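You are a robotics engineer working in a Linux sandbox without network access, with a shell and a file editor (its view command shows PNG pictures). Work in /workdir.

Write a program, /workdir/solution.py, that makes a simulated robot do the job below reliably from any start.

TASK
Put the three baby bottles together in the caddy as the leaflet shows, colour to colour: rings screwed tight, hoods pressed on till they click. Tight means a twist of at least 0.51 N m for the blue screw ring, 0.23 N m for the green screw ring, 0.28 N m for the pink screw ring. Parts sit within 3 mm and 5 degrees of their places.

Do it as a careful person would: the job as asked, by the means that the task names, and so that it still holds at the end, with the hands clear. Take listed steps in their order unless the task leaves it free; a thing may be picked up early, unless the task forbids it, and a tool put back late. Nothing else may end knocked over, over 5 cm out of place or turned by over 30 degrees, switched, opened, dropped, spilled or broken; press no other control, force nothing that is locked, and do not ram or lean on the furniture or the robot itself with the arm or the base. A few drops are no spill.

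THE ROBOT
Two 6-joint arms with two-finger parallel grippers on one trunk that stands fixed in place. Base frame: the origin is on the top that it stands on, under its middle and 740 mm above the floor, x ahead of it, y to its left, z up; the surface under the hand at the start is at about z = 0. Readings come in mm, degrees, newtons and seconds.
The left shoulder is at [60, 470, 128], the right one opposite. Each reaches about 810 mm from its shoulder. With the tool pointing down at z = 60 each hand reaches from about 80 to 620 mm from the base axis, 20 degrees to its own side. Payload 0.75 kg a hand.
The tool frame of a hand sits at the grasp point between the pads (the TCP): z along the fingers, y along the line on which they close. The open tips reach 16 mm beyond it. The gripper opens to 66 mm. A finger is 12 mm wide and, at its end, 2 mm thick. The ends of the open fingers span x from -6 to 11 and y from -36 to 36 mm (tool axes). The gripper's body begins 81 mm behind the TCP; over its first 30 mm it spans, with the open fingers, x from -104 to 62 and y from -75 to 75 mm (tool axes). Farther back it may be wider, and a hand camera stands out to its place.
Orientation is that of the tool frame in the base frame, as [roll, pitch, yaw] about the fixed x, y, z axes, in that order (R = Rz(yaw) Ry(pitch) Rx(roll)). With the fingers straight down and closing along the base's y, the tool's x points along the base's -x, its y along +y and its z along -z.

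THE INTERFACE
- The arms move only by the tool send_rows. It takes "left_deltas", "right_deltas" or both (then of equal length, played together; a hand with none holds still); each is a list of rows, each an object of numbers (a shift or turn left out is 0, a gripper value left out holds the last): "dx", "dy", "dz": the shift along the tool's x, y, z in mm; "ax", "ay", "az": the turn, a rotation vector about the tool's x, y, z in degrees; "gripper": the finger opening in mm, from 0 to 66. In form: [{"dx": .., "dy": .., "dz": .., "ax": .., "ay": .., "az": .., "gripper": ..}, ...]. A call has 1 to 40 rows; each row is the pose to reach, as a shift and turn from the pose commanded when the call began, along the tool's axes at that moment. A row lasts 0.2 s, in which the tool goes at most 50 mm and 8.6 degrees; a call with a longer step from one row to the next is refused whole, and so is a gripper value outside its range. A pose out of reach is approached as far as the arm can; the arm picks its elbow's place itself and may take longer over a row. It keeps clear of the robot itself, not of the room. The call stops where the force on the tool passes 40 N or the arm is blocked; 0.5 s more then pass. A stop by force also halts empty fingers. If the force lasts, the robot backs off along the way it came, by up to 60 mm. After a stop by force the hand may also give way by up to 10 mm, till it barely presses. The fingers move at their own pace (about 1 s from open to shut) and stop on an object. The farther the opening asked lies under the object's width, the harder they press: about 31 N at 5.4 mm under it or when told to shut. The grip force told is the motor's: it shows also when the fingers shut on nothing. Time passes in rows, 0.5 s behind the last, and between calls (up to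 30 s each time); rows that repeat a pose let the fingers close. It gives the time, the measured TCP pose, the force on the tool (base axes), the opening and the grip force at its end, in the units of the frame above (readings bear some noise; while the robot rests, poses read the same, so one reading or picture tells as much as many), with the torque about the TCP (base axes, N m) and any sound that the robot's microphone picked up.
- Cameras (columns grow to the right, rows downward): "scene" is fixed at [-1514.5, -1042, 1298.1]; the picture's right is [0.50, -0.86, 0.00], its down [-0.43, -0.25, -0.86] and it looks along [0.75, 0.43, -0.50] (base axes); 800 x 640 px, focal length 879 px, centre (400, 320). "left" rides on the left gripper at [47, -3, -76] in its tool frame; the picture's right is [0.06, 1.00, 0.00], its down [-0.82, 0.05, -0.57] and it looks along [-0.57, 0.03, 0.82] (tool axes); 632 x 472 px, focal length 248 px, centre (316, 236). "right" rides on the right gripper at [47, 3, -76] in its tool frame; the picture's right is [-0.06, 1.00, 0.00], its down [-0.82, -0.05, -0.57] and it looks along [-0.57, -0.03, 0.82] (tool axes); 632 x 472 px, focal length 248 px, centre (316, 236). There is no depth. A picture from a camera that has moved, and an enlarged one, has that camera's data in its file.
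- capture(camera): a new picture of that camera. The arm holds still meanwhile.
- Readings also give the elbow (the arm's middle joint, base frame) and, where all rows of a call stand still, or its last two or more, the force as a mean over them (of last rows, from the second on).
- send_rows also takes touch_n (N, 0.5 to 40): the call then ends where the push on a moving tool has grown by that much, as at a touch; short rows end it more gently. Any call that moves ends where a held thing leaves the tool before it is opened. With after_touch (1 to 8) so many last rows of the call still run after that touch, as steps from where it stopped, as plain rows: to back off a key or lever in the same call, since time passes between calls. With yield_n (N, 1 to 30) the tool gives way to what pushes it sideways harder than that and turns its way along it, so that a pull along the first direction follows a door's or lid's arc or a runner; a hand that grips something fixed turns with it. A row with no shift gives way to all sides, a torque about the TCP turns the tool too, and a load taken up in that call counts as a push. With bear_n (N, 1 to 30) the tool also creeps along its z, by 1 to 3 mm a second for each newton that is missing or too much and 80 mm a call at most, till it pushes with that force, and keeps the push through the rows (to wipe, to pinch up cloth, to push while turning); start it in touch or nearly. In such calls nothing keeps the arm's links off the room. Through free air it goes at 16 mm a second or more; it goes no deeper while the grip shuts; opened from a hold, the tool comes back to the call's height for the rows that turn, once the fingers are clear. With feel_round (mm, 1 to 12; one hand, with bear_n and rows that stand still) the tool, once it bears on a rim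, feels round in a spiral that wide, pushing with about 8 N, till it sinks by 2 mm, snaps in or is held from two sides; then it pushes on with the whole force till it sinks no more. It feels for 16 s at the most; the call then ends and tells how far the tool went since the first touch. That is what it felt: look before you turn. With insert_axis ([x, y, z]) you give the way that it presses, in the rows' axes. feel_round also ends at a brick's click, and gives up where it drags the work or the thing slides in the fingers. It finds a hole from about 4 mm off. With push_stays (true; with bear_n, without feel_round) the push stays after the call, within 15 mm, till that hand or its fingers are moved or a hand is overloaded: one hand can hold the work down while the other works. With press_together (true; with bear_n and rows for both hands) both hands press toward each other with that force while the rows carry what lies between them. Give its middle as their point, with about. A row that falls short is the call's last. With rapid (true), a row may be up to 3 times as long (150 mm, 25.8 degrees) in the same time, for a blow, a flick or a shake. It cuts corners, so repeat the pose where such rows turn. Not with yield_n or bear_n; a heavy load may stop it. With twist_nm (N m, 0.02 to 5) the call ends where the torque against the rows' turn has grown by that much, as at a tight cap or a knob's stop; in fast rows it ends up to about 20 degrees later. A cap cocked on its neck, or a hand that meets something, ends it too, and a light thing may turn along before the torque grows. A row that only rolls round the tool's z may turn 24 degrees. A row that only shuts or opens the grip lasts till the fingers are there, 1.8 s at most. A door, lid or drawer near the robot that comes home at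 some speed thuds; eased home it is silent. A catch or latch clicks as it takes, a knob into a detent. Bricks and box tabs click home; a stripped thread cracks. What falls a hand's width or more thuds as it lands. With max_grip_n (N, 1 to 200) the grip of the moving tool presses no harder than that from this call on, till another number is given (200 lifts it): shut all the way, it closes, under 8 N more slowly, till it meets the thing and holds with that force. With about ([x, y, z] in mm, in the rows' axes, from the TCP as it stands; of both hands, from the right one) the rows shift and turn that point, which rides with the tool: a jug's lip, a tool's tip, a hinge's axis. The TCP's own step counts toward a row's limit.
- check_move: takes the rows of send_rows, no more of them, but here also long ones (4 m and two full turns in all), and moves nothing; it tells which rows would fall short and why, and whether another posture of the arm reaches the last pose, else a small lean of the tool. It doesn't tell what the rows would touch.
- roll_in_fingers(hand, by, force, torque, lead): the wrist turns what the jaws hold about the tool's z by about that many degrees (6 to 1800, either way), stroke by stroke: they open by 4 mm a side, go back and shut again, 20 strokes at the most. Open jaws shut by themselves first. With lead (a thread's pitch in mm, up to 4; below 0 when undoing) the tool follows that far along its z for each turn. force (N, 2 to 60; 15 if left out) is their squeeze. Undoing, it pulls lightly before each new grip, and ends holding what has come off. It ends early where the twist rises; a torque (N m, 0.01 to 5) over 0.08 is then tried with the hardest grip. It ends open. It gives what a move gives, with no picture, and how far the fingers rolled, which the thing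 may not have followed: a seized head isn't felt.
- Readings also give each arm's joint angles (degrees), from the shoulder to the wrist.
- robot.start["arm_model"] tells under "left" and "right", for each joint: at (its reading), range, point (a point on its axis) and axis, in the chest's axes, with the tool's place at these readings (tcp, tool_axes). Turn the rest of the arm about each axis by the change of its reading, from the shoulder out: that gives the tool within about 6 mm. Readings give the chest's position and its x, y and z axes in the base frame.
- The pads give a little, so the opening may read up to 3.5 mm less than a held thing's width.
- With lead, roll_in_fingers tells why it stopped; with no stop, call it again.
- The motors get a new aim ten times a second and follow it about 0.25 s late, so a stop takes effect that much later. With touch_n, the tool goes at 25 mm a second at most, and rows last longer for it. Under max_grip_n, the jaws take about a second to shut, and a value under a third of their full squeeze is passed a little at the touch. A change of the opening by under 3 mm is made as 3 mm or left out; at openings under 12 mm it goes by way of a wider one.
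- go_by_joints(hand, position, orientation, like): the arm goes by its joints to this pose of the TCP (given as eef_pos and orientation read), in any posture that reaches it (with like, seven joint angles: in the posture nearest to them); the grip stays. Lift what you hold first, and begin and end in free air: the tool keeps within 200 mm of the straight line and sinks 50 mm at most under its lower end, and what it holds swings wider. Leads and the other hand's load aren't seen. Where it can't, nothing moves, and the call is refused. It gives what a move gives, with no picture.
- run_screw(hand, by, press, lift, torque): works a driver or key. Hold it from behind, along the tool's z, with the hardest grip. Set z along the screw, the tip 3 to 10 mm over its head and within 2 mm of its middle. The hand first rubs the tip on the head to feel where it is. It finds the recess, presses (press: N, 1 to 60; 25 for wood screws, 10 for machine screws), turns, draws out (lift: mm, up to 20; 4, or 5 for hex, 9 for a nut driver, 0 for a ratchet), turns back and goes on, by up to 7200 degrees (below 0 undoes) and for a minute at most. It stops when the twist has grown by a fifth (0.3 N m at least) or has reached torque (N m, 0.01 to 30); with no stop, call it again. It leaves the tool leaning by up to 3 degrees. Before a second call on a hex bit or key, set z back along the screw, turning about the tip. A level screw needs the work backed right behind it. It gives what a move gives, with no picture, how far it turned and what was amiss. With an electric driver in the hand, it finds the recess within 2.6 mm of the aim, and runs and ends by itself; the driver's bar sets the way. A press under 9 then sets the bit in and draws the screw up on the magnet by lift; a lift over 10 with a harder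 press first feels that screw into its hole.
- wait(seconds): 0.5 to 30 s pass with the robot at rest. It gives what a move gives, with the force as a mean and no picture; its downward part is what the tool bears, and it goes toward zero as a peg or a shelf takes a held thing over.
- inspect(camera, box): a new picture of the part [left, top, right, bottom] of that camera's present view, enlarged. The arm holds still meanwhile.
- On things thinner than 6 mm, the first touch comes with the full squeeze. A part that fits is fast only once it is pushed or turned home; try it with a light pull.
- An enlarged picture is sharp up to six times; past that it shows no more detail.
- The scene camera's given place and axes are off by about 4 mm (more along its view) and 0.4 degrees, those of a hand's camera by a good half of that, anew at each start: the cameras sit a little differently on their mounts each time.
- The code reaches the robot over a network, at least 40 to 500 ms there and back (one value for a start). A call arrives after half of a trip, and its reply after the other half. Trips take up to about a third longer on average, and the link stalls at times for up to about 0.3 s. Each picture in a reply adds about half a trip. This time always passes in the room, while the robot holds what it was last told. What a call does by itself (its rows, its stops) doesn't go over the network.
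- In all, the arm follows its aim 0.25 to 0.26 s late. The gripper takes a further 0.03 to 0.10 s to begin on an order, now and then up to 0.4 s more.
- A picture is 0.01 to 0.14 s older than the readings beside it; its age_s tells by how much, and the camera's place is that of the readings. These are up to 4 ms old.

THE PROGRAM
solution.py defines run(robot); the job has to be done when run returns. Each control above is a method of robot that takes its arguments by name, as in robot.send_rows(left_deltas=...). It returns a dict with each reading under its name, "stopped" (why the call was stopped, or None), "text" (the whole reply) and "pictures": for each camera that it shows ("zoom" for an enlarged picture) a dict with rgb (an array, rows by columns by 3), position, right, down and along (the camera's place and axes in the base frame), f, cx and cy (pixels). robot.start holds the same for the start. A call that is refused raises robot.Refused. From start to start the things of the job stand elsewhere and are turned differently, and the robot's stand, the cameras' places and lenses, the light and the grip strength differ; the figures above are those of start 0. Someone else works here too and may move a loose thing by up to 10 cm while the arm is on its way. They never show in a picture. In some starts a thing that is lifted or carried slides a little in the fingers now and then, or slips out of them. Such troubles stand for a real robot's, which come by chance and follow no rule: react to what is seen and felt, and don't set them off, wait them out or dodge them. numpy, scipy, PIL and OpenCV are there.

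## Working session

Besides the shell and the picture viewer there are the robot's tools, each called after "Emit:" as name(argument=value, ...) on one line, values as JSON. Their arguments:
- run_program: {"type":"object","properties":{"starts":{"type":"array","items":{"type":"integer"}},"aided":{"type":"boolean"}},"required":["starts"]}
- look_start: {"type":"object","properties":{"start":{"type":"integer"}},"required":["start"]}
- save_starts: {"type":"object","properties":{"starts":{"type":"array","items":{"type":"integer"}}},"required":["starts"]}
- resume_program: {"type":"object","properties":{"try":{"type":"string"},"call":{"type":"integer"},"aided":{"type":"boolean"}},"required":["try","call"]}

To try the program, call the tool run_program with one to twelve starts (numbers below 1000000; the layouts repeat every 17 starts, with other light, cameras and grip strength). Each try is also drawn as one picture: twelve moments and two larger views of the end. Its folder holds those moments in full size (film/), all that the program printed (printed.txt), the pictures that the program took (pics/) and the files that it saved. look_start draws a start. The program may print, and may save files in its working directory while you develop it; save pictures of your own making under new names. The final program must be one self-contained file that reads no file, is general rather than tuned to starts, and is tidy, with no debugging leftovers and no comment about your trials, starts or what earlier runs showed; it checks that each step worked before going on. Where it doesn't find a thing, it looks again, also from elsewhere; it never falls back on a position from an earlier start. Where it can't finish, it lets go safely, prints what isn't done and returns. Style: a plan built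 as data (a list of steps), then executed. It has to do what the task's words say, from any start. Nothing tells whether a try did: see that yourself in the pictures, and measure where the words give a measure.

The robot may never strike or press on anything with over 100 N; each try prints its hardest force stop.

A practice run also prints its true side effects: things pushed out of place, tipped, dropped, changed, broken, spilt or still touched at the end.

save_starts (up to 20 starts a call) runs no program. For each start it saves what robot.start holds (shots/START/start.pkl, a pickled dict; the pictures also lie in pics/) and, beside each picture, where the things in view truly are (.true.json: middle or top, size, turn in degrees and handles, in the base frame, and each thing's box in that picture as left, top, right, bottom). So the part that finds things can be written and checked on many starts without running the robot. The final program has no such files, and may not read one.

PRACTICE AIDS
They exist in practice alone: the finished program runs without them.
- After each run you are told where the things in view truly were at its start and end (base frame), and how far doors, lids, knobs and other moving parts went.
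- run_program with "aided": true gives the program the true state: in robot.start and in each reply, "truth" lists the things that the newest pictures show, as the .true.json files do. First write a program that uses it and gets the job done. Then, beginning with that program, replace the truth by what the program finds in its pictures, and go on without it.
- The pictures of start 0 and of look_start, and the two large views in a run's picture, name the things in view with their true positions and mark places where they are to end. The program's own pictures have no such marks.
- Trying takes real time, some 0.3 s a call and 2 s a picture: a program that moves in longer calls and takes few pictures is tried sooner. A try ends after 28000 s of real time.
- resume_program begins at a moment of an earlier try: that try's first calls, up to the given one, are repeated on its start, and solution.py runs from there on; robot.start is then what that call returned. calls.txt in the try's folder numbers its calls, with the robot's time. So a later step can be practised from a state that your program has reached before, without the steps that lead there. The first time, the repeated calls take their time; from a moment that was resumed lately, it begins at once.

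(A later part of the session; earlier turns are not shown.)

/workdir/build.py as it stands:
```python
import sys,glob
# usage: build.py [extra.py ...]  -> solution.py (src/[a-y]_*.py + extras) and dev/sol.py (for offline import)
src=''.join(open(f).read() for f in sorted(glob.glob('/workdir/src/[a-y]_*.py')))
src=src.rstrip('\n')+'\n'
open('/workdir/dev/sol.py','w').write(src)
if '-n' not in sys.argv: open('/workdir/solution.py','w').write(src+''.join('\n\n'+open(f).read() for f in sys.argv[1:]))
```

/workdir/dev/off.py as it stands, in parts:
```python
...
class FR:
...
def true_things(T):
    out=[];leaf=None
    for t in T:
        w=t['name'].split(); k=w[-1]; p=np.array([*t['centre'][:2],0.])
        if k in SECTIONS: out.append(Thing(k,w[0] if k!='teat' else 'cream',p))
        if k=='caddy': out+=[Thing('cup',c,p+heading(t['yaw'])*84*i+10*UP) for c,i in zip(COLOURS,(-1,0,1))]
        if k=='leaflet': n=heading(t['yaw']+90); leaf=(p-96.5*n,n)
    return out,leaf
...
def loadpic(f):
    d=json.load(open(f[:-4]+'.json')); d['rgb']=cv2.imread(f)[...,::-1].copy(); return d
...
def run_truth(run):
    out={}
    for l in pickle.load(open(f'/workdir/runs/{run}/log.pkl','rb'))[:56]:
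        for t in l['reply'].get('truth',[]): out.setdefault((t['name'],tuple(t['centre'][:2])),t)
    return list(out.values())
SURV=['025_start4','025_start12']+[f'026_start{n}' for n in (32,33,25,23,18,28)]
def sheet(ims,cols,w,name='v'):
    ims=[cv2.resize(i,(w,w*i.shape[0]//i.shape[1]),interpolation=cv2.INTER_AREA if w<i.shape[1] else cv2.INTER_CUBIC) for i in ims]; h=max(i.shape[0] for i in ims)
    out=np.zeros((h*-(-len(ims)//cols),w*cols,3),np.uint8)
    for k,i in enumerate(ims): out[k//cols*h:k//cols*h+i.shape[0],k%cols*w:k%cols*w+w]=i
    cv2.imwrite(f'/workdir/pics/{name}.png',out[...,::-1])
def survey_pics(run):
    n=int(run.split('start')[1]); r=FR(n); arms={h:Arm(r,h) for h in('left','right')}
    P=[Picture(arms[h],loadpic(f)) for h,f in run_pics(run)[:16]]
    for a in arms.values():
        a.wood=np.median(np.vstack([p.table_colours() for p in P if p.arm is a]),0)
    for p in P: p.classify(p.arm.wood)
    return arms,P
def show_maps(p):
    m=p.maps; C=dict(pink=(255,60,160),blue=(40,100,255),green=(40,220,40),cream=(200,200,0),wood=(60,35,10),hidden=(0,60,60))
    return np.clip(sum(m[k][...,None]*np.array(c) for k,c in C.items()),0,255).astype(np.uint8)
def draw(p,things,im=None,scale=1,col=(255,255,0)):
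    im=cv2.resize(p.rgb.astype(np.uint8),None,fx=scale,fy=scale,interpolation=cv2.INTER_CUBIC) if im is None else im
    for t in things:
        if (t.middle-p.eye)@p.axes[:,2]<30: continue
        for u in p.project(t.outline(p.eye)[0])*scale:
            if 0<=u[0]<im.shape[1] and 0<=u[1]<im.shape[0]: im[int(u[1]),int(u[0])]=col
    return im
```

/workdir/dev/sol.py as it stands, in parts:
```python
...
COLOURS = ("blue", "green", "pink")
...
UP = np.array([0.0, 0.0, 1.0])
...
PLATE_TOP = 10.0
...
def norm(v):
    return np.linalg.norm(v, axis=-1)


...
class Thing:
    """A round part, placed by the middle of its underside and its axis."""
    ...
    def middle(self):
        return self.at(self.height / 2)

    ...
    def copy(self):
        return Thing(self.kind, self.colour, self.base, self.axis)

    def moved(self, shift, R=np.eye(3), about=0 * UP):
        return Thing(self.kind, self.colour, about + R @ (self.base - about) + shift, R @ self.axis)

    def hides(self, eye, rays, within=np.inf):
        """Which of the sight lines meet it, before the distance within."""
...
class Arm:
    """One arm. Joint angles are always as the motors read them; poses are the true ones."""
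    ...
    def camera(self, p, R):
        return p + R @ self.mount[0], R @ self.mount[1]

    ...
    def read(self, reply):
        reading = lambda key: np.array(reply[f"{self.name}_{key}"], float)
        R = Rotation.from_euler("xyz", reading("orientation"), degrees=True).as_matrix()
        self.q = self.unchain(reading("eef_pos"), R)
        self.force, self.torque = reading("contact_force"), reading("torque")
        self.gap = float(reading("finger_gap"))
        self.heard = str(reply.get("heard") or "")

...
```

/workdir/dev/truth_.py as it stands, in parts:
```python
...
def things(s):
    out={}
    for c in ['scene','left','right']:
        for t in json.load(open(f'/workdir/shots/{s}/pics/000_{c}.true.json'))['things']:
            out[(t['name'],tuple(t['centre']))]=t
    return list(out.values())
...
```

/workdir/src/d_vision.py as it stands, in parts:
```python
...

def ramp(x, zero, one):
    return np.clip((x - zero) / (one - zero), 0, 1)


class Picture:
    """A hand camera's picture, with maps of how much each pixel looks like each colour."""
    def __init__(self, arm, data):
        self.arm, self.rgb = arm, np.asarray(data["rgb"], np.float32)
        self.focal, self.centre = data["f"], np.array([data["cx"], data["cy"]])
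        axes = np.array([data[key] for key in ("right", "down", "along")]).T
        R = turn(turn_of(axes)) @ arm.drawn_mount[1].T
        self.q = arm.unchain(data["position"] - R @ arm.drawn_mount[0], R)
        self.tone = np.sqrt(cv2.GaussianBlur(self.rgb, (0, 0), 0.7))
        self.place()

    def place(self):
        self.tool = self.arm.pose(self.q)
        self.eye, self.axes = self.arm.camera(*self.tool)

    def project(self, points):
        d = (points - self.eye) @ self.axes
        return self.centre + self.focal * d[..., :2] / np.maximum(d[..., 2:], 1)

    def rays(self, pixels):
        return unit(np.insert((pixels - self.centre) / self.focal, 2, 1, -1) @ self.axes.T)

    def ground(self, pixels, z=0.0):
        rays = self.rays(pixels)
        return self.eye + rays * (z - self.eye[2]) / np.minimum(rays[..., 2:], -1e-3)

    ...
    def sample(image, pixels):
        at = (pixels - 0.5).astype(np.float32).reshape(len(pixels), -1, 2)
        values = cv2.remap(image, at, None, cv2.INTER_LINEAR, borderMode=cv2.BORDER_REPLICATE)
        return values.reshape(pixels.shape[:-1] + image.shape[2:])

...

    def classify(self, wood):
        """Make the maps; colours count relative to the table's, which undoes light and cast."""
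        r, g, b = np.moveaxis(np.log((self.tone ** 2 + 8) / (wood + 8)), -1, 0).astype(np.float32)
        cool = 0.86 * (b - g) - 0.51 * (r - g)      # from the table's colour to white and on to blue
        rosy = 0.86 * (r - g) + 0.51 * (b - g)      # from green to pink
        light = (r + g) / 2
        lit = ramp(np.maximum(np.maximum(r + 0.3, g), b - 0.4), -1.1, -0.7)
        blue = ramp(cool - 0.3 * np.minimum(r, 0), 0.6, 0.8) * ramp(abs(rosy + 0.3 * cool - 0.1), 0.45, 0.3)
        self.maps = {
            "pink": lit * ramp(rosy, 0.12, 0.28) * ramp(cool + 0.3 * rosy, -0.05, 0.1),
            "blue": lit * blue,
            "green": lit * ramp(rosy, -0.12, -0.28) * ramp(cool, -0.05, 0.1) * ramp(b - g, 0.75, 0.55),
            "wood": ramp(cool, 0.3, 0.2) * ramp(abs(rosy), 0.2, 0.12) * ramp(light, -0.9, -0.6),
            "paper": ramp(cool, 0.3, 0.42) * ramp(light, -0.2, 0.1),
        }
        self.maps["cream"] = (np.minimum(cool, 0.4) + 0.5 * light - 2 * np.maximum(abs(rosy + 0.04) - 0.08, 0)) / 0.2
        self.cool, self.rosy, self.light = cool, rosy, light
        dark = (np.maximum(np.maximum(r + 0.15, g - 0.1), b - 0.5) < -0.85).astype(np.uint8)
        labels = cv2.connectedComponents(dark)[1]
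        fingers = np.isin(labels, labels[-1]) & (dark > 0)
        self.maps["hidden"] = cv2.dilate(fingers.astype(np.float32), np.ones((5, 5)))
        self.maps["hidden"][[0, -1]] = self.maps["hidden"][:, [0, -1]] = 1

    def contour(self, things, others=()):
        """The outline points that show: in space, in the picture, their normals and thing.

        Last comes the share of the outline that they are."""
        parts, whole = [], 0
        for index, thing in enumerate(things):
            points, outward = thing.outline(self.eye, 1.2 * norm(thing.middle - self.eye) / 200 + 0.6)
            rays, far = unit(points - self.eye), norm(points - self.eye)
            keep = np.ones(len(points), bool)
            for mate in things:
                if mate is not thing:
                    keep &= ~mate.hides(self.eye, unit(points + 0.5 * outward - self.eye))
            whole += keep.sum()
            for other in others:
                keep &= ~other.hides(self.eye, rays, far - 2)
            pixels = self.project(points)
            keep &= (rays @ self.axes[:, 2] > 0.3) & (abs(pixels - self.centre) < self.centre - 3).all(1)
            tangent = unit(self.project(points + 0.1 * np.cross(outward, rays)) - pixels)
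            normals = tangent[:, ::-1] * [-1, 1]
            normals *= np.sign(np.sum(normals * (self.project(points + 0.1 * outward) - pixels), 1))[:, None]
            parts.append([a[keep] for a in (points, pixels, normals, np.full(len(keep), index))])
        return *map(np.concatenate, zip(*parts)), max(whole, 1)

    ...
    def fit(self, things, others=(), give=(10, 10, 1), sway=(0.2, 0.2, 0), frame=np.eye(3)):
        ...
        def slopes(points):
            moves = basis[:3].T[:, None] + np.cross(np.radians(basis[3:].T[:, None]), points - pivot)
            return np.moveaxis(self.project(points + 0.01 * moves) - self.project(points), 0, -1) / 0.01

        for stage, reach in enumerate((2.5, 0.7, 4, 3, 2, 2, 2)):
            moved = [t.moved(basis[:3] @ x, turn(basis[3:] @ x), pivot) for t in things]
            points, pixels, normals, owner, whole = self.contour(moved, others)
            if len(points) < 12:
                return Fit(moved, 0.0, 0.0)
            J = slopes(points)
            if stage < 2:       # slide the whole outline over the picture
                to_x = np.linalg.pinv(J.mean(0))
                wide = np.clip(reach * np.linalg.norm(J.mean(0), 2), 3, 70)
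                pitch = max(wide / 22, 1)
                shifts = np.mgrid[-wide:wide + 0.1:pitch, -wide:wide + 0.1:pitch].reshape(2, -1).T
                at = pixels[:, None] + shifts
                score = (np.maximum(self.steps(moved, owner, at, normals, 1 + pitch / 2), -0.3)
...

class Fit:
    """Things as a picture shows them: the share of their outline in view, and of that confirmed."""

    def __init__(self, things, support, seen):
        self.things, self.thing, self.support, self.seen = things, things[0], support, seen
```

```bash
cd /workdir/dev; cat ba.py; sed -n 1,60p views.py
```

```text
from vis0 import *
from scipy.optimize import least_squares
import sys,truth_
run=sys.argv[1]; s=int(run.split('start')[-1]); PT=parts(truth_.things(s)); st=pickle.load(open(f'../shots/{s}/start.pkl','rb'))
D=pickle.load(open(f'../runs/{run}/pnp.pkl','rb'))
fs=[f for f in sorted(glob.glob(f'../runs/{run}/pics/*.png')) if ('left' in f or 'right' in f) and '/000_' not in f]
K={h:Kin(st,h) for h in('left','right')}
for d,f in zip(D,fs):
    cam=Cam(load(f)); cam.p,cam.R=d['cam']; cl=classes(cam.rgb); img=np.sqrt(cv2.GaussianBlur(cam.rgb.astype(np.float32),(0,0),.6))
    E=[(j,edges(cam,cl,img,k,c,p,1.5,1)) for j,(k,c,p) in enumerate(PT) if (p-cam.p)@cam.R[:,2]>40]
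    E=[(j,e) for j,e in E if e is not None and e[3]>.4]
    d['J']=np.concatenate([np.full(len(e[0]),j)[::2] for j,e in E]); d['P'],d['U'],d['N']=[np.vstack([e[i][::2] for j,e in E]) for i in range(3)]; d['c']=cam
    h=d['h']; q=np.array(d['state'][h+'_joint angles'])[J6]; d['q']=q
    p,R,P,A=K[h].fk(q,True); d['PA']=(P,A)
    com=[(P[1]+P[2])/2,(P[2]+P[4])/2,P[4]*.5+p*.5]; m=[1.2,1.2,.9]; first=[1,2,5]
    d['g']=np.array([sum(np.cross(c-P[i],[0,0,-9.81*mm/1000])@A[i] for c,mm,fi in zip(com,m,first) if i<=fi) for i in range(6)])
P0=np.array([p for k,c,p in PT])
def model(mode):
    n=len(PT)*2
    def pose(d,x,i):
        y=x[n+(d['h']=='right')*18:][:18]; dq=y[:6]+y[6:12]*d['g']; P,A=d['PA']; p,R=d['cam0']
        p=p+R@y[12:15]; R=R@rv(y[15:18])
        if mode: dq=dq+x[n+37+6*i:][:6]
        for j in range(5,-1,-1):
            Rj=rv(A[j]*dq[j]); p=P[j]+Rj@(p-P[j]); R=Rj@R
        return p,R
    def res(x):
        out=[x[:n]/.4]; PP=P0+np.c_[x[:n].reshape(-1,2),np.zeros(len(PT))]
        for k in (0,1): out.append(x[n+18*k:][:18]/np.r_[[2]*6,[.5]*6,[2]*3,[.3]*3])
        if mode: out.append(x[n+37:]/.5)
        for i,d in enumerate(D):
            c=d['c']; c.p,c.R=pose(d,x,i); r=(((c.proj(d['P']+PP[d['J']])-d['U'])*d['N']).sum(1)+x[n+36])
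            d['r']=r; out.append(np.sign(r)*np.sqrt(np.log1p((r/.5)**2))*.5)
        return np.concatenate(out)
    r=least_squares(res,np.zeros(n+37+mode*6*len(D)),max_nfev=15); res(r.x); x=r.x
    print('mode',mode,'cost',r.cost,'edge bias',x[n+36]); print(x[:n]); print(x[n:n+18]); print(x[n+18:n+36])
    prev={}
    for i,d in enumerate(D):
        print(d['h'],round(np.median(abs(d['r'])),2),x[n+37+6*i:][:6] if mode else '',(d['q']-prev.get(d['h'],d['q'])).round(0),d['g']); prev[d['h']]=d['q']
model(0);model(1)
from off import *
# azimuth inward, radius, height, yaw relative to azimuth, lean
VIEWS=[(-5,280,270,0,-14),(0,380,350,-10,22),(25,420,290,140,12),(35,450,340,20,15),(50,330,380,-70,14),(62,400,340,70,0),(68,330,330,0,15),(70,290,270,0,-14)]
def posture(a,v):
    az,r,z,yaw,lean=v
    return a.unchain(a.shoulder*[1,1,0]+r*heading(a.side*az)+z*UP,pointing(a.side*(az+yaw),lean))
def vis(a,q,P):
    c,R=a.camera(*a.chain(q)[:2]); d=(P-c)@R; u=d[...,:2]/d[...,2:]*248.4+[316,236]
    return (d[...,2]>0)&(u[...,0]>25)&(u[...,0]<607)&(u[...,1]>22)&((u[...,1]<160)|((abs(u[...,0]-316)<65+0.35*(u[...,1]-200).clip(0))&(u[...,1]<420)))&(norm(d)<750)
if __name__=='__main__':
  room=world(0); X,Yy=np.meshgrid(np.arange(640,20,-40),np.arange(600,-681,-40),indexing='ij'); G=np.stack([X,Yy,0*X+20],-1)
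  for a in room.arms[1:]:
    for v in VIEWS:
        q=posture(a,v); c,r=a.balls(q,66); print(v,q,'low',(c[:,2]-r).min().round(), room.clearance(a,q), [int(vis(a,q,np.array([t.middle for t in world(n).things])).sum()) for n in range(0,17,2)])
  print(sum(vis(a,posture(a,v),G).astype(int) for a in room.arms for v in VIEWS))
  # covariance
  for n in (0,1,5,8,12,16):
    room=world(n); P0=np.array([t.middle for t in room.things]); nl=len(P0)*2
    shots=[(k,a,posture(a,v)) for k,a in enumerate(room.arms) for v in VIEWS]
    def cam(x,k,a,q,dq=0):
        y=x[nl+18*k:][:18]; p,R=a.chain(q+y[:6]+y[6:12]*a.weight(q)+dq)[:2]; c,Rc=a.camera(p,R); return c+Rc@y[12:15],Rc@turn(y[15:]),p,R
    def res(x):
        P=P0+np.c_[x[:nl].reshape(-1,2),np.zeros(len(P0))]; out=[x[:nl]/100,x[nl:nl+36]/np.tile(np.r_[[1.5]*6,[.1]*6,[2]*3,[.3]*3],2),x[nl+36:]/.15]
        for i,(k,a,q) in enumerate(shots):
            c,R,_,_=cam(x,k,a,q,x[nl+36+6*i:][:6]); d=(P[vis(a,q,P0)]-c)@R; out+=[(unit(d)*248/.5).ravel(),np.log(norm(d))/.03]
        return np.concatenate(out)
    def test(x):
        out=[]
        for k,a in enumerate(room.arms):
            for p,yaw,l in(([330,0,120],60,20),([200,-300,20],0,0),([500,-400,20],0,30)):
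                q=a.unchain(np.array(p)*[1,a.side,1],pointing(a.side*yaw,l)); c,Rc,p,R=cam(x,k,a,q); out+=[p,turn_of(R@a.chain(q)[1].T)]
            out+=[Rc.T@(p-c)]
        return np.concatenate(out)
    x=np.zeros(nl+36+6*len(shots)); jac=lambda f:np.array([(f(x+e*1e-4)-f(x))/1e-4 for e in np.eye(len(x))]).T
    J=jac(res); C=np.linalg.inv(J.T@J); T=jac(test); s=np.sqrt(np.diag(T@C@T.T))
    print(n,'lm',np.sqrt(np.diag(C))[:nl].max().round(1),s[:21].round(1),'\n       ',s[21:].round(1))
```

```bash
cd /workdir/dev; cat > /tmp/v2.py <<'E'
import sys,time; sys.path.insert(0,'/workdir/dev')
from off import *
r=FR(14); L=Arm(r,'left'); R=Arm(r,'right')
def pr(a,P,f=248.4,dm=0): d=(P-a.mount[0]-dm)@a.mount[1]; return np.array([316,236])+f*d[:2]/d[2]
obs={'A':[(L,-1,66,222,174),(L,-1,25.6,274,177),(L,1,66,394,185),(L,1,25.6,342,181),(R,-1,66,248,181),(R,1,66,404,172)],
'B':[(L,-1,66,226,197),(L,1,66,389,208),(R,-1,66,237,207),(R,1,66,402,194)],
'C':[(L,-1,66,110,441),(L,-1,47.4,152,440),(L,-1,25.6,201,445),(L,1,66,472,448),(L,1,25.6,378,447),(L,1,47.4,428,448),(R,-1,66,152,452),(R,1,66,505,455)],
'D':[(L,-1,66,0,214),(L,-1,47.4,63,215),(L,-1,25.6,122,217),(L,1,66,575,243),(L,1,25.6,478,236)]}
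for a in(L,R):
    s=least_squares(lambda x:np.concatenate([pr(a,np.array([8.2,s*(g/2+.2),16]),dm=x)-[u,v] for b,s,g,u,v in obs['A'] if b is a]),[0,0,0.]); print(s.x,s.fun); a.mount=(a.mount[0]+s.x,a.mount[1])
for k,o in obs.items():
    f=lambda x: np.concatenate([pr(a,np.array([x[0],s*(g/2+x[1]),x[2]]))-[u,v] for a,s,g,u,v in o]+[[(k=='B')*x[1]]])
    s=least_squares(f,[0,0,0.]); print(k,s.x,s.fun)
E
python3 /tmp/v2.py
```

```text
[-1.   4.   1.1] [-0.6  0.5  0.7  0.4 -0.3 -1.1  0.2  0.1]
[ -0.   -4.6 -10. ] [ 0.   0.1 -0.  -0.1]
A [ 7.9  0.4 16.7] [-0.5  0.5  0.4  0.4 -0.4 -1.1  0.4  0.1  0.   0.1 -0.1 -0.1  0. ]
B [-4.2  3.3 19.6] [-4.5  2.2  2.8 -0.1 12.1 -3.7  2.6  0.6  3.3]
C [-52.9  20.1 -51.2] [  6.4  10.8  -3.6  12.4 -15.5   8.   -6.3   9.8  23.8   9.7   8.4   9.3  35.5 -29.   -9.2 -39.7   0. ]
D [ 20.3  19.8 -36.6] [ 5.9 -0.6 -2.8  1.   0.9  2.   5.6 -2.1 -0.6 -0.   0. ]
```

```bash
cd /workdir/dev; sed -i 's/(R,-1,66,248,181)/(R,-1,66,238,184)/; s/(R,-1,66,237,207)/(R,-1,66,236,207)/' /tmp/v2.py; python3 /tmp/v2.py
```

```text
[-1.   4.   1.1] [-0.6  0.5  0.7  0.4 -0.3 -1.1  0.2  0.1]
[-2.2 -2.4 -3.4] [-0.1 -1.1  0.1  1.1]
A [ 7.9  0.4 16.6] [-0.5  0.5  0.4  0.4 -0.3 -1.1  0.4  0.1 -0.  -1.1  0.   1.1  0. ]
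B [-0.4  0.2 13.3] [-3.1  1.1  1.3 -1.3  5.4 -2.1  0.9  1.9  0.2]
C [-27.    7.9 -56.8] [ -1.    7.   -0.    8.7   0.8   4.6  -0.6   6.4   7.2   5.8   4.    5.7  13.6 -14.9   1.4 -25.8   0. ]
D [ 20.3  19.8 -36.6] [ 5.9 -0.6 -2.8  1.   0.9  2.   5.6 -2.1 -0.6 -0.   0. ]
```

```bash
cd /workdir/src; python3 - <<'E'
s=open('d_vision.py').read()
a=s.index('    def classify'); b=s.index('    def contour')
s=s[:a]+'''    def classify(self):
        """Make the maps; colours count relative to the table's, which undoes light and cast."""
        ratio = np.log((self.tone ** 2 + 8) / (self.arm.wood + 8)).astype(np.float32)
        r, g, b = np.moveaxis(ratio, -1, 0)
        cool = 0.86 * (b - g) - 0.51 * (r - g)      # from the table's colour to white and on to blue
        rosy = 0.86 * (r - g) + 0.51 * (b - g)      # from green to pink
        light = (r + g) / 2
        lit = ramp(np.maximum(np.maximum(r + 0.3, g), b - 0.4) + 0.6 * abs(rosy), -1.1, -0.7)
        self.maps = {
            "pink": lit * ramp(rosy, 0.12, 0.28) * ramp(cool + 0.3 * rosy, -0.05, 0.1),
            "green": lit * ramp(rosy, -0.1, -0.25) * ramp(cool + 0.3 * rosy, 0.5, 0.4),
            "blue": lit * ramp(cool - 0.2 * np.maximum(light, -0.6), 0.44, 0.56)
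            * ramp(abs(rosy + 0.3 * cool - 0.15), 0.45, 0.3),
            "cream": 5 * np.minimum(cool, 0.4) + 2.5 * light - 10 * np.maximum(abs(rosy + 0.04) - 0.08, 0),
            "wood": ramp(cool, 0.3, 0.2) * ramp(abs(rosy), 0.2, 0.12) * ramp(light, -0.9, -0.6),
            "light": light,
        }

'''+s[b:]
s=s.replace('''        self.eye, self.axes = self.arm.camera(*self.tool)
''','''        self.eye, self.axes = self.arm.camera(*self.tool)
        self.hidden = np.zeros(self.rgb.shape[:2], np.float32)
        for side in (-1, 1):
            corners = (FINGER_OUTLINE + [0, self.gap / 2, 0]) * [1, side, 1]
            pixels = self.project(self.tool[0] + corners @ self.tool[1].T)
            cv2.fillPoly(self.hidden, [pixels.astype(np.int32)], 1)
        self.hidden = cv2.dilate(self.hidden, np.ones((7, 7)))
        self.hidden[[0, -1]] = self.hidden[:, [0, -1]] = 1
''')
s=s.replace('self.maps["hidden"]','self.hidden')
s=s.replace('''        self.arm, self.rgb = arm, np.asarray(data["rgb"], np.float32)''','''        self.arm, self.gap, self.rgb = arm, arm.gap, np.asarray(data["rgb"], np.float32)''')
s=s.replace('''def ramp(x''','''# A finger as the hand's camera sees it, from the upper corner of its tip on; y counts from the pad.
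FINGER_OUTLINE = np.array([(8.2, 0.2, 16), (-2, 0, 15), (-6, 0, -56), (-60, 12, -70), (-60, 300, -70),
                           (20, 300, -37), (20, 20, -37)])


def ramp(x''')
open('d_vision.py','w').write(s)
s=open('../dev/off.py').read()
s=s.replace('p.classify(p.arm.wood)','p.classify()').replace("m=p.maps; C","m=dict(p.maps,hidden=p.hidden,cream=0*p.hidden); C")
open('../dev/off.py','w').write(s)
E
cd ../dev; python3 ../build.py -n; cat >> /tmp/v2.py <<'E'
ims=[]
for f,a,g in [('013_start14/pics/025_left',L,66),('013_start14/pics/032_left',L,25.6),('013_start14/pics/065_left',L,47.4),('013_start14/pics/006_right',R,66)]:
    a.gap=g; p=Picture(a,loadpic(f'/workdir/runs/{f}.png')); im=((p.rgb/255)**.6*255).astype(np.uint8); im[...,0][p.hidden>0]=200; ims.append(im)
sheet(ims,2,632)
E
python3 /tmp/v2.py >/dev/null
```

```text
(no output)
```

View /workdir/pics/v.png

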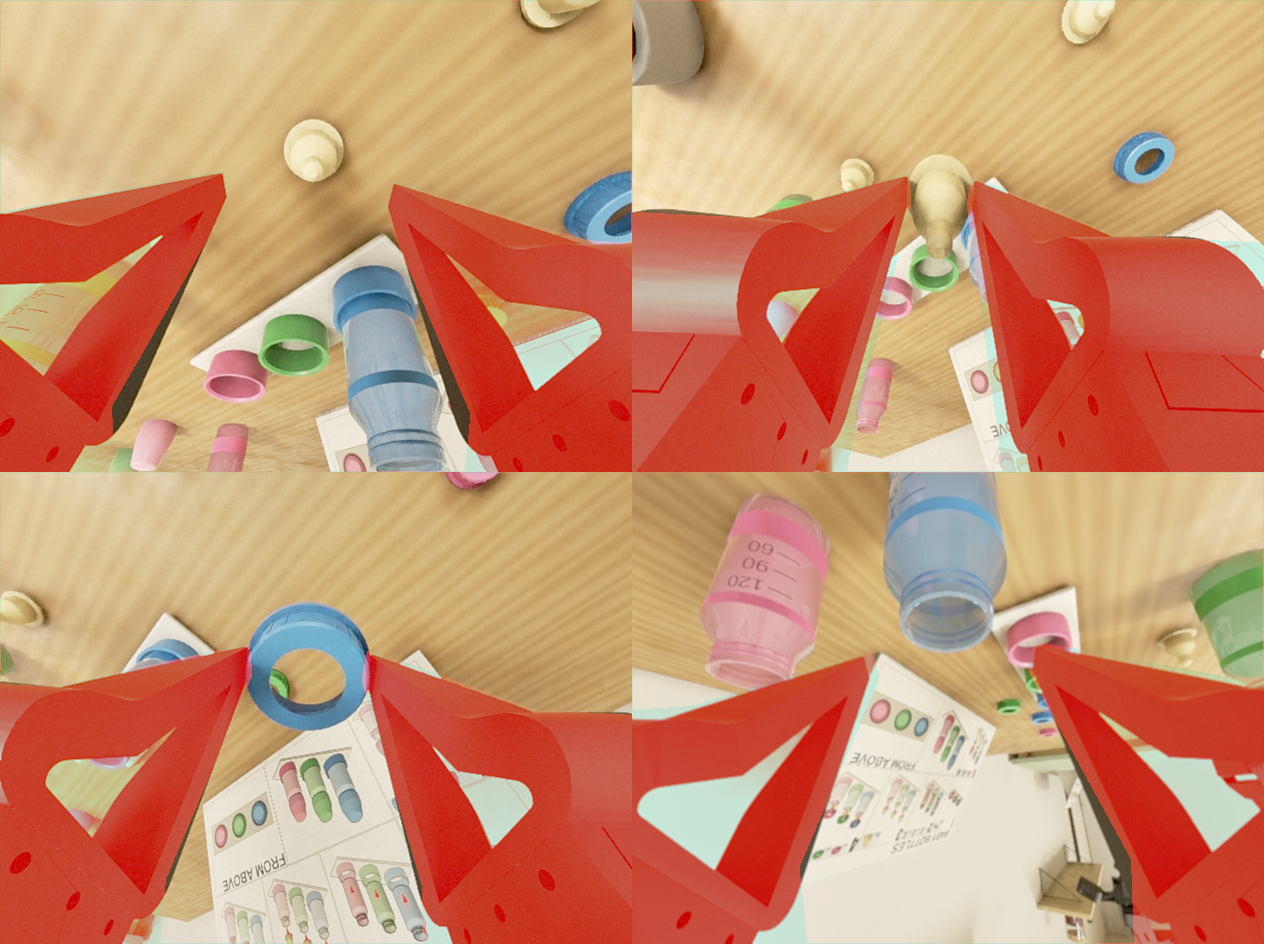

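```bash
cd /workdir/src; sed -i 's/(-6, 0, -56), (-60, 12, -70)/(-25, 5.5, -56), (-60, 25, -70)/' d_vision.py; python3 - <<'E'
s=open('d_vision.py').read()
s=s.replace('''

class Fit:''','''
    def blobs(self, colour):
        """The pixels of each patch of this colour on the table."""
        tint = self.maps[colour]
        if colour == "cream":       # a teat is only a little paler than the wood around it
            small = np.clip(20 * tint[::2, ::2] + 128, 0, 255).astype(np.uint8)
            usual = cv2.resize(cv2.medianBlur(small, 41), tint.shape[::-1]).astype(np.float32)
            tint = tint - (usual - 128) / 20 - 0.2
        mask = ((tint > 0.5) & (self.hidden == 0)).astype(np.uint8)
        count, labels, stats, centres = cv2.connectedComponentsWithStats(
            cv2.morphologyEx(mask, cv2.MORPH_CLOSE, np.ones((3, 3))))
        for label in np.flatnonzero(stats[1:, cv2.CC_STAT_AREA] >= 25) + 1:
            spot = self.ground(centres[label], 20)
            if on_table(spot) and norm(spot - self.eye) < 750:
                yield labels == label, centres[label] + 0.5

    def overlap(self, thing, patch):
        """Slide a thing over the table onto a patch; give it and how much the two overlap."""
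        rows, columns = np.nonzero(patch)
        own = np.c_[columns, rows] + 0.5
        for _ in range(2):
            corners = self.project(thing.middle + np.hypot(thing.radius, thing.height / 2) * CUBE)
            both = np.clip(np.vstack([corners, own]), 0, 2 * self.centre - 1)
            (left, top), (right, bottom) = both.min(0), both.max(0)
            pixels = np.mgrid[left:right:32j, top:bottom:32j].reshape(2, -1).T
            at = tuple(pixels.astype(int).T[::-1])
            model, real = thing.hides(self.eye, self.rays(pixels)) & (self.hidden[at] == 0), patch[at]
            if not model.any():
                return thing, 0.0
            ends = self.ground(np.array([pixels[model].mean(0), own.mean(0)]), thing.middle[2])
            thing = thing.moved(ends[1] - ends[0])
        return thing, (model & real).sum() / (model | real).sum()

    def sightings(self, colour):
        """Fits of the upright parts of this colour that stand free on the table."""
        for patch, centre in self.blobs(colour):
            guesses = []
            for kind in ["teat"] if colour == "cream" else ["bottle", "ring", "hood", "cup"]:
                thing = Thing(kind, colour, PLATE_TOP * (kind == "cup") * UP)
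                guesses.append(self.overlap(thing.moved(self.ground(centre, thing.middle[2]) - thing.middle), patch))
            thing, overlap = max(guesses, key=lambda guess: guess[1])
            if overlap > (0.2 if colour == "cream" else 0.5):
                fit = self.fit([thing], give=(5, 5, 4))
                if fit.seen > 0.55 and fit.support > 0.55 and (thing.kind == "cup" or self.on_wood(fit.thing)):
                    fit.worth = fit.seen * (fit.support - 0.4) * (1 if colour == "cream" else overlap)
                    yield fit

    def on_wood(self, thing):
        _, pixels, normals, _, _ = self.contour([thing])
        return self.sample(self.maps["wood"], pixels + 6 * normals).mean() > 0.4


class Fit:''')
s=s.replace('''def ramp(x''','''CUBE = np.vstack([np.eye(3), -np.eye(3)]) * 1.4


def on_table(spot):
    return (spot[..., 0] > 0) & (spot[..., 0] < 680) & (abs(spot[..., 1]) < 720)


def ramp(x''')
s=s.replace('''    def __init__(self, things, support, seen):
        self.things, self.thing, self.support, self.seen = things, things[0], support, seen''','''    def __init__(self, picture, things, support, seen):
        self.picture, self.things, self.thing = picture, things, things[0]
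        self.support, self.seen = support, seen''').replace('Fit(moved','Fit(self, moved')
open('d_vision.py','w').write(s)
E
cd ../dev; python3 ../build.py -n; cat > /tmp/v1.py <<'E'
import sys,time; sys.path.insert(0,'/workdir/dev')
from off import *
import collections
bad=[]
for run in SURV:
    arms,P=survey_pics(run)
    T,leaf=true_things(run_truth(run)); t0=time.time(); C=collections.Counter(); nf=0
    for p in P:
        for c in COLOURS+('cream',):
            for f in p.sightings(c):
                t=min([t for t in T if (t.kind,t.colour)==(f.thing.kind,c)],key=lambda t:norm(t.base-f.thing.base))
                d=norm(t.base-f.thing.base)
                if d<50: C[T.index(t)]+=1
                else:
                    nf+=1;im=draw(p,[f.thing],scale=3); u=(p.project(f.thing.middle)*3).astype(int); im=np.pad(im,((120,120),(120,120),(0,0)))[max(u[1],0):u[1]+240,max(u[0],0):u[0]+240].copy()
                    if im.shape[:2]==(240,240): cv2.putText(im,f'{f.thing} {f.worth:.2f} {d:.0f}',(2,14),0,.5,(255,0,0),2); bad.append(im)
    print(run,round(time.time()-t0),nf,[(str(t),C[i]) for i,t in enumerate(T) if C[i]<3],sum(C.values()))
print(len(bad)); sheet(bad[::max(1,len(bad)//40)][:40],10,192)
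E
python3 /tmp/v1.py
```

```text
025_start4 9 14 [('teat', 1), ('green ring', 2)] 76
025_start12 9 9 [('teat', 2), ('green hood', 2), ('teat', 1)] 78
026_start32 8 5 [] 92
026_start33 8 10 [] 85
026_start25 9 19 [('teat', 1), ('pink bottle', 2)] 88
026_start23 9 9 [('blue cup', 2)] 88
026_start18 8 6 [('blue bottle', 2)] 93
026_start28 9 8 [('blue cup', 0), ('green ring', 2), ('pink ring', 2)] 76
80
```

View /workdir/pics/v.png

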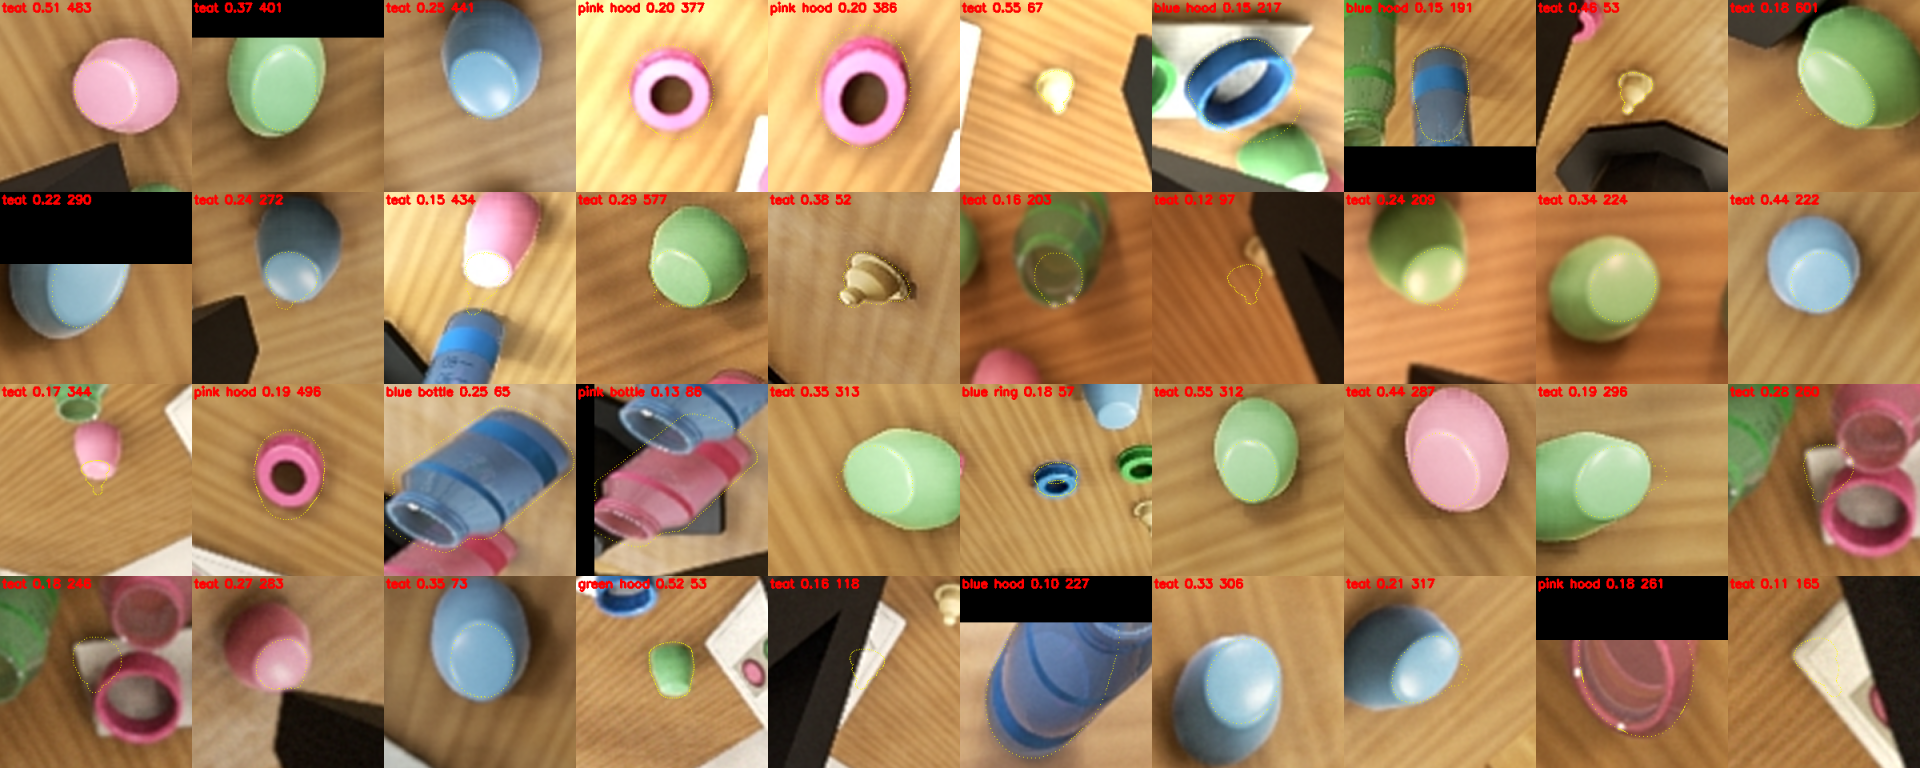

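```bash
cd /workdir/dev; cat > /tmp/v2.py <<'E'
import sys,time; sys.path.insert(0,'/workdir/dev')
from off import *
ims=[]
for run in SURV:
    arms,P=survey_pics(run)
    for a in arms.values():
        X=[]
        for p in P:
            if p.arm is a:
                r,g,b=np.moveaxis(np.log((p.tone**2+8)/(a.wood+8)),-1,0); cool=.86*(b-g)-.51*(r-g); rosy=.86*(r-g)+.51*(b-g); l=(r+g)/2
                m=(cool>.2)&(abs(rosy)<.15)&(l>-.4)&(p.hidden==0); X.append(np.c_[cool[m]-.2*l[m],rosy[m],l[m]])
        X=np.vstack(X); print(run,a.name,a.wood,np.percentile(X[:,0],[25,50,75,90]).round(2).tolist(),np.median(X,0).round(2).tolist())
    for i in (1,13): ims+=[P[i].rgb[:260].astype(np.uint8),show_maps(P[i])[:260]]
sheet(ims,4,480)
E
python3 /tmp/v2.py
```

```text
025_start4 left [254. 219. 146.] [0.37, 0.39, 0.39, 0.39] [0.38999998569488525, 0.07000000029802322, 0.07000000029802322]
025_start4 right [171. 134.  88.] [0.32, 0.33, 0.34, 0.36] [0.33000001311302185, -0.0, 0.3199999928474426]
025_start12 left [200. 147.  80.] [0.38, 0.44, 0.46, 0.47] [0.4399999976158142, 0.019999999552965164, 0.25999999046325684]
025_start12 right [174. 127.  71.] [0.39, 0.41, 0.42, 0.43] [0.4099999964237213, 0.009999999776482582, 0.3100000023841858]
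026_start32 left [229. 191. 125.] [0.35, 0.38, 0.4, 0.4] [0.3799999952316284, 0.029999999329447746, 0.18000000715255737]
026_start32 right [189. 142.  88.] [0.32, 0.33, 0.34, 0.36] [0.33000001311302185, 0.019999999552965164, 0.28999999165534973]
026_start33 left [162. 120.  69.] [0.38, 0.4, 0.41, 0.42] [0.4000000059604645, 0.019999999552965164, 0.28999999165534973]
026_start33 right [184. 119.  66.] [0.34, 0.35, 0.37, 0.38] [0.3499999940395355, -0.0, 0.3100000023841858]
026_start25 left [186. 147.  93.] [0.33, 0.34, 0.35, 0.36] [0.3400000035762787, 0.019999999552965164, 0.28999999165534973]
026_start25 right [185. 147.  91.] [0.34, 0.35, 0.36, 0.37] [0.3499999940395355, 0.029999999329447746, 0.25999999046325684]
026_start23 left [164. 126.  78.] [0.35, 0.37, 0.39, 0.4] [0.3700000047683716, -0.009999999776482582, 0.33000001311302185]
026_start23 right [153. 111.  67.] [0.34, 0.35, 0.36, 0.37] [0.3499999940395355, -0.019999999552965164, 0.3700000047683716]
026_start18 left [198. 155. 100.] [0.34, 0.36, 0.37, 0.37] [0.36000001430511475, 0.009999999776482582, 0.23000000417232513]
026_start18 right [197. 153. 105.] [0.3, 0.31, 0.32, 0.34] [0.3100000023841858, -0.019999999552965164, 0.28999999165534973]
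026_start28 left [162. 117.  66.] [0.36, 0.39, 0.41, 0.43] [0.38999998569488525, -0.009999999776482582, 0.38999998569488525]
026_start28 right [176. 128.  73.] [0.38, 0.4, 0.41, 0.42] [0.4000000059604645, -0.0, 0.3100000023841858]
```

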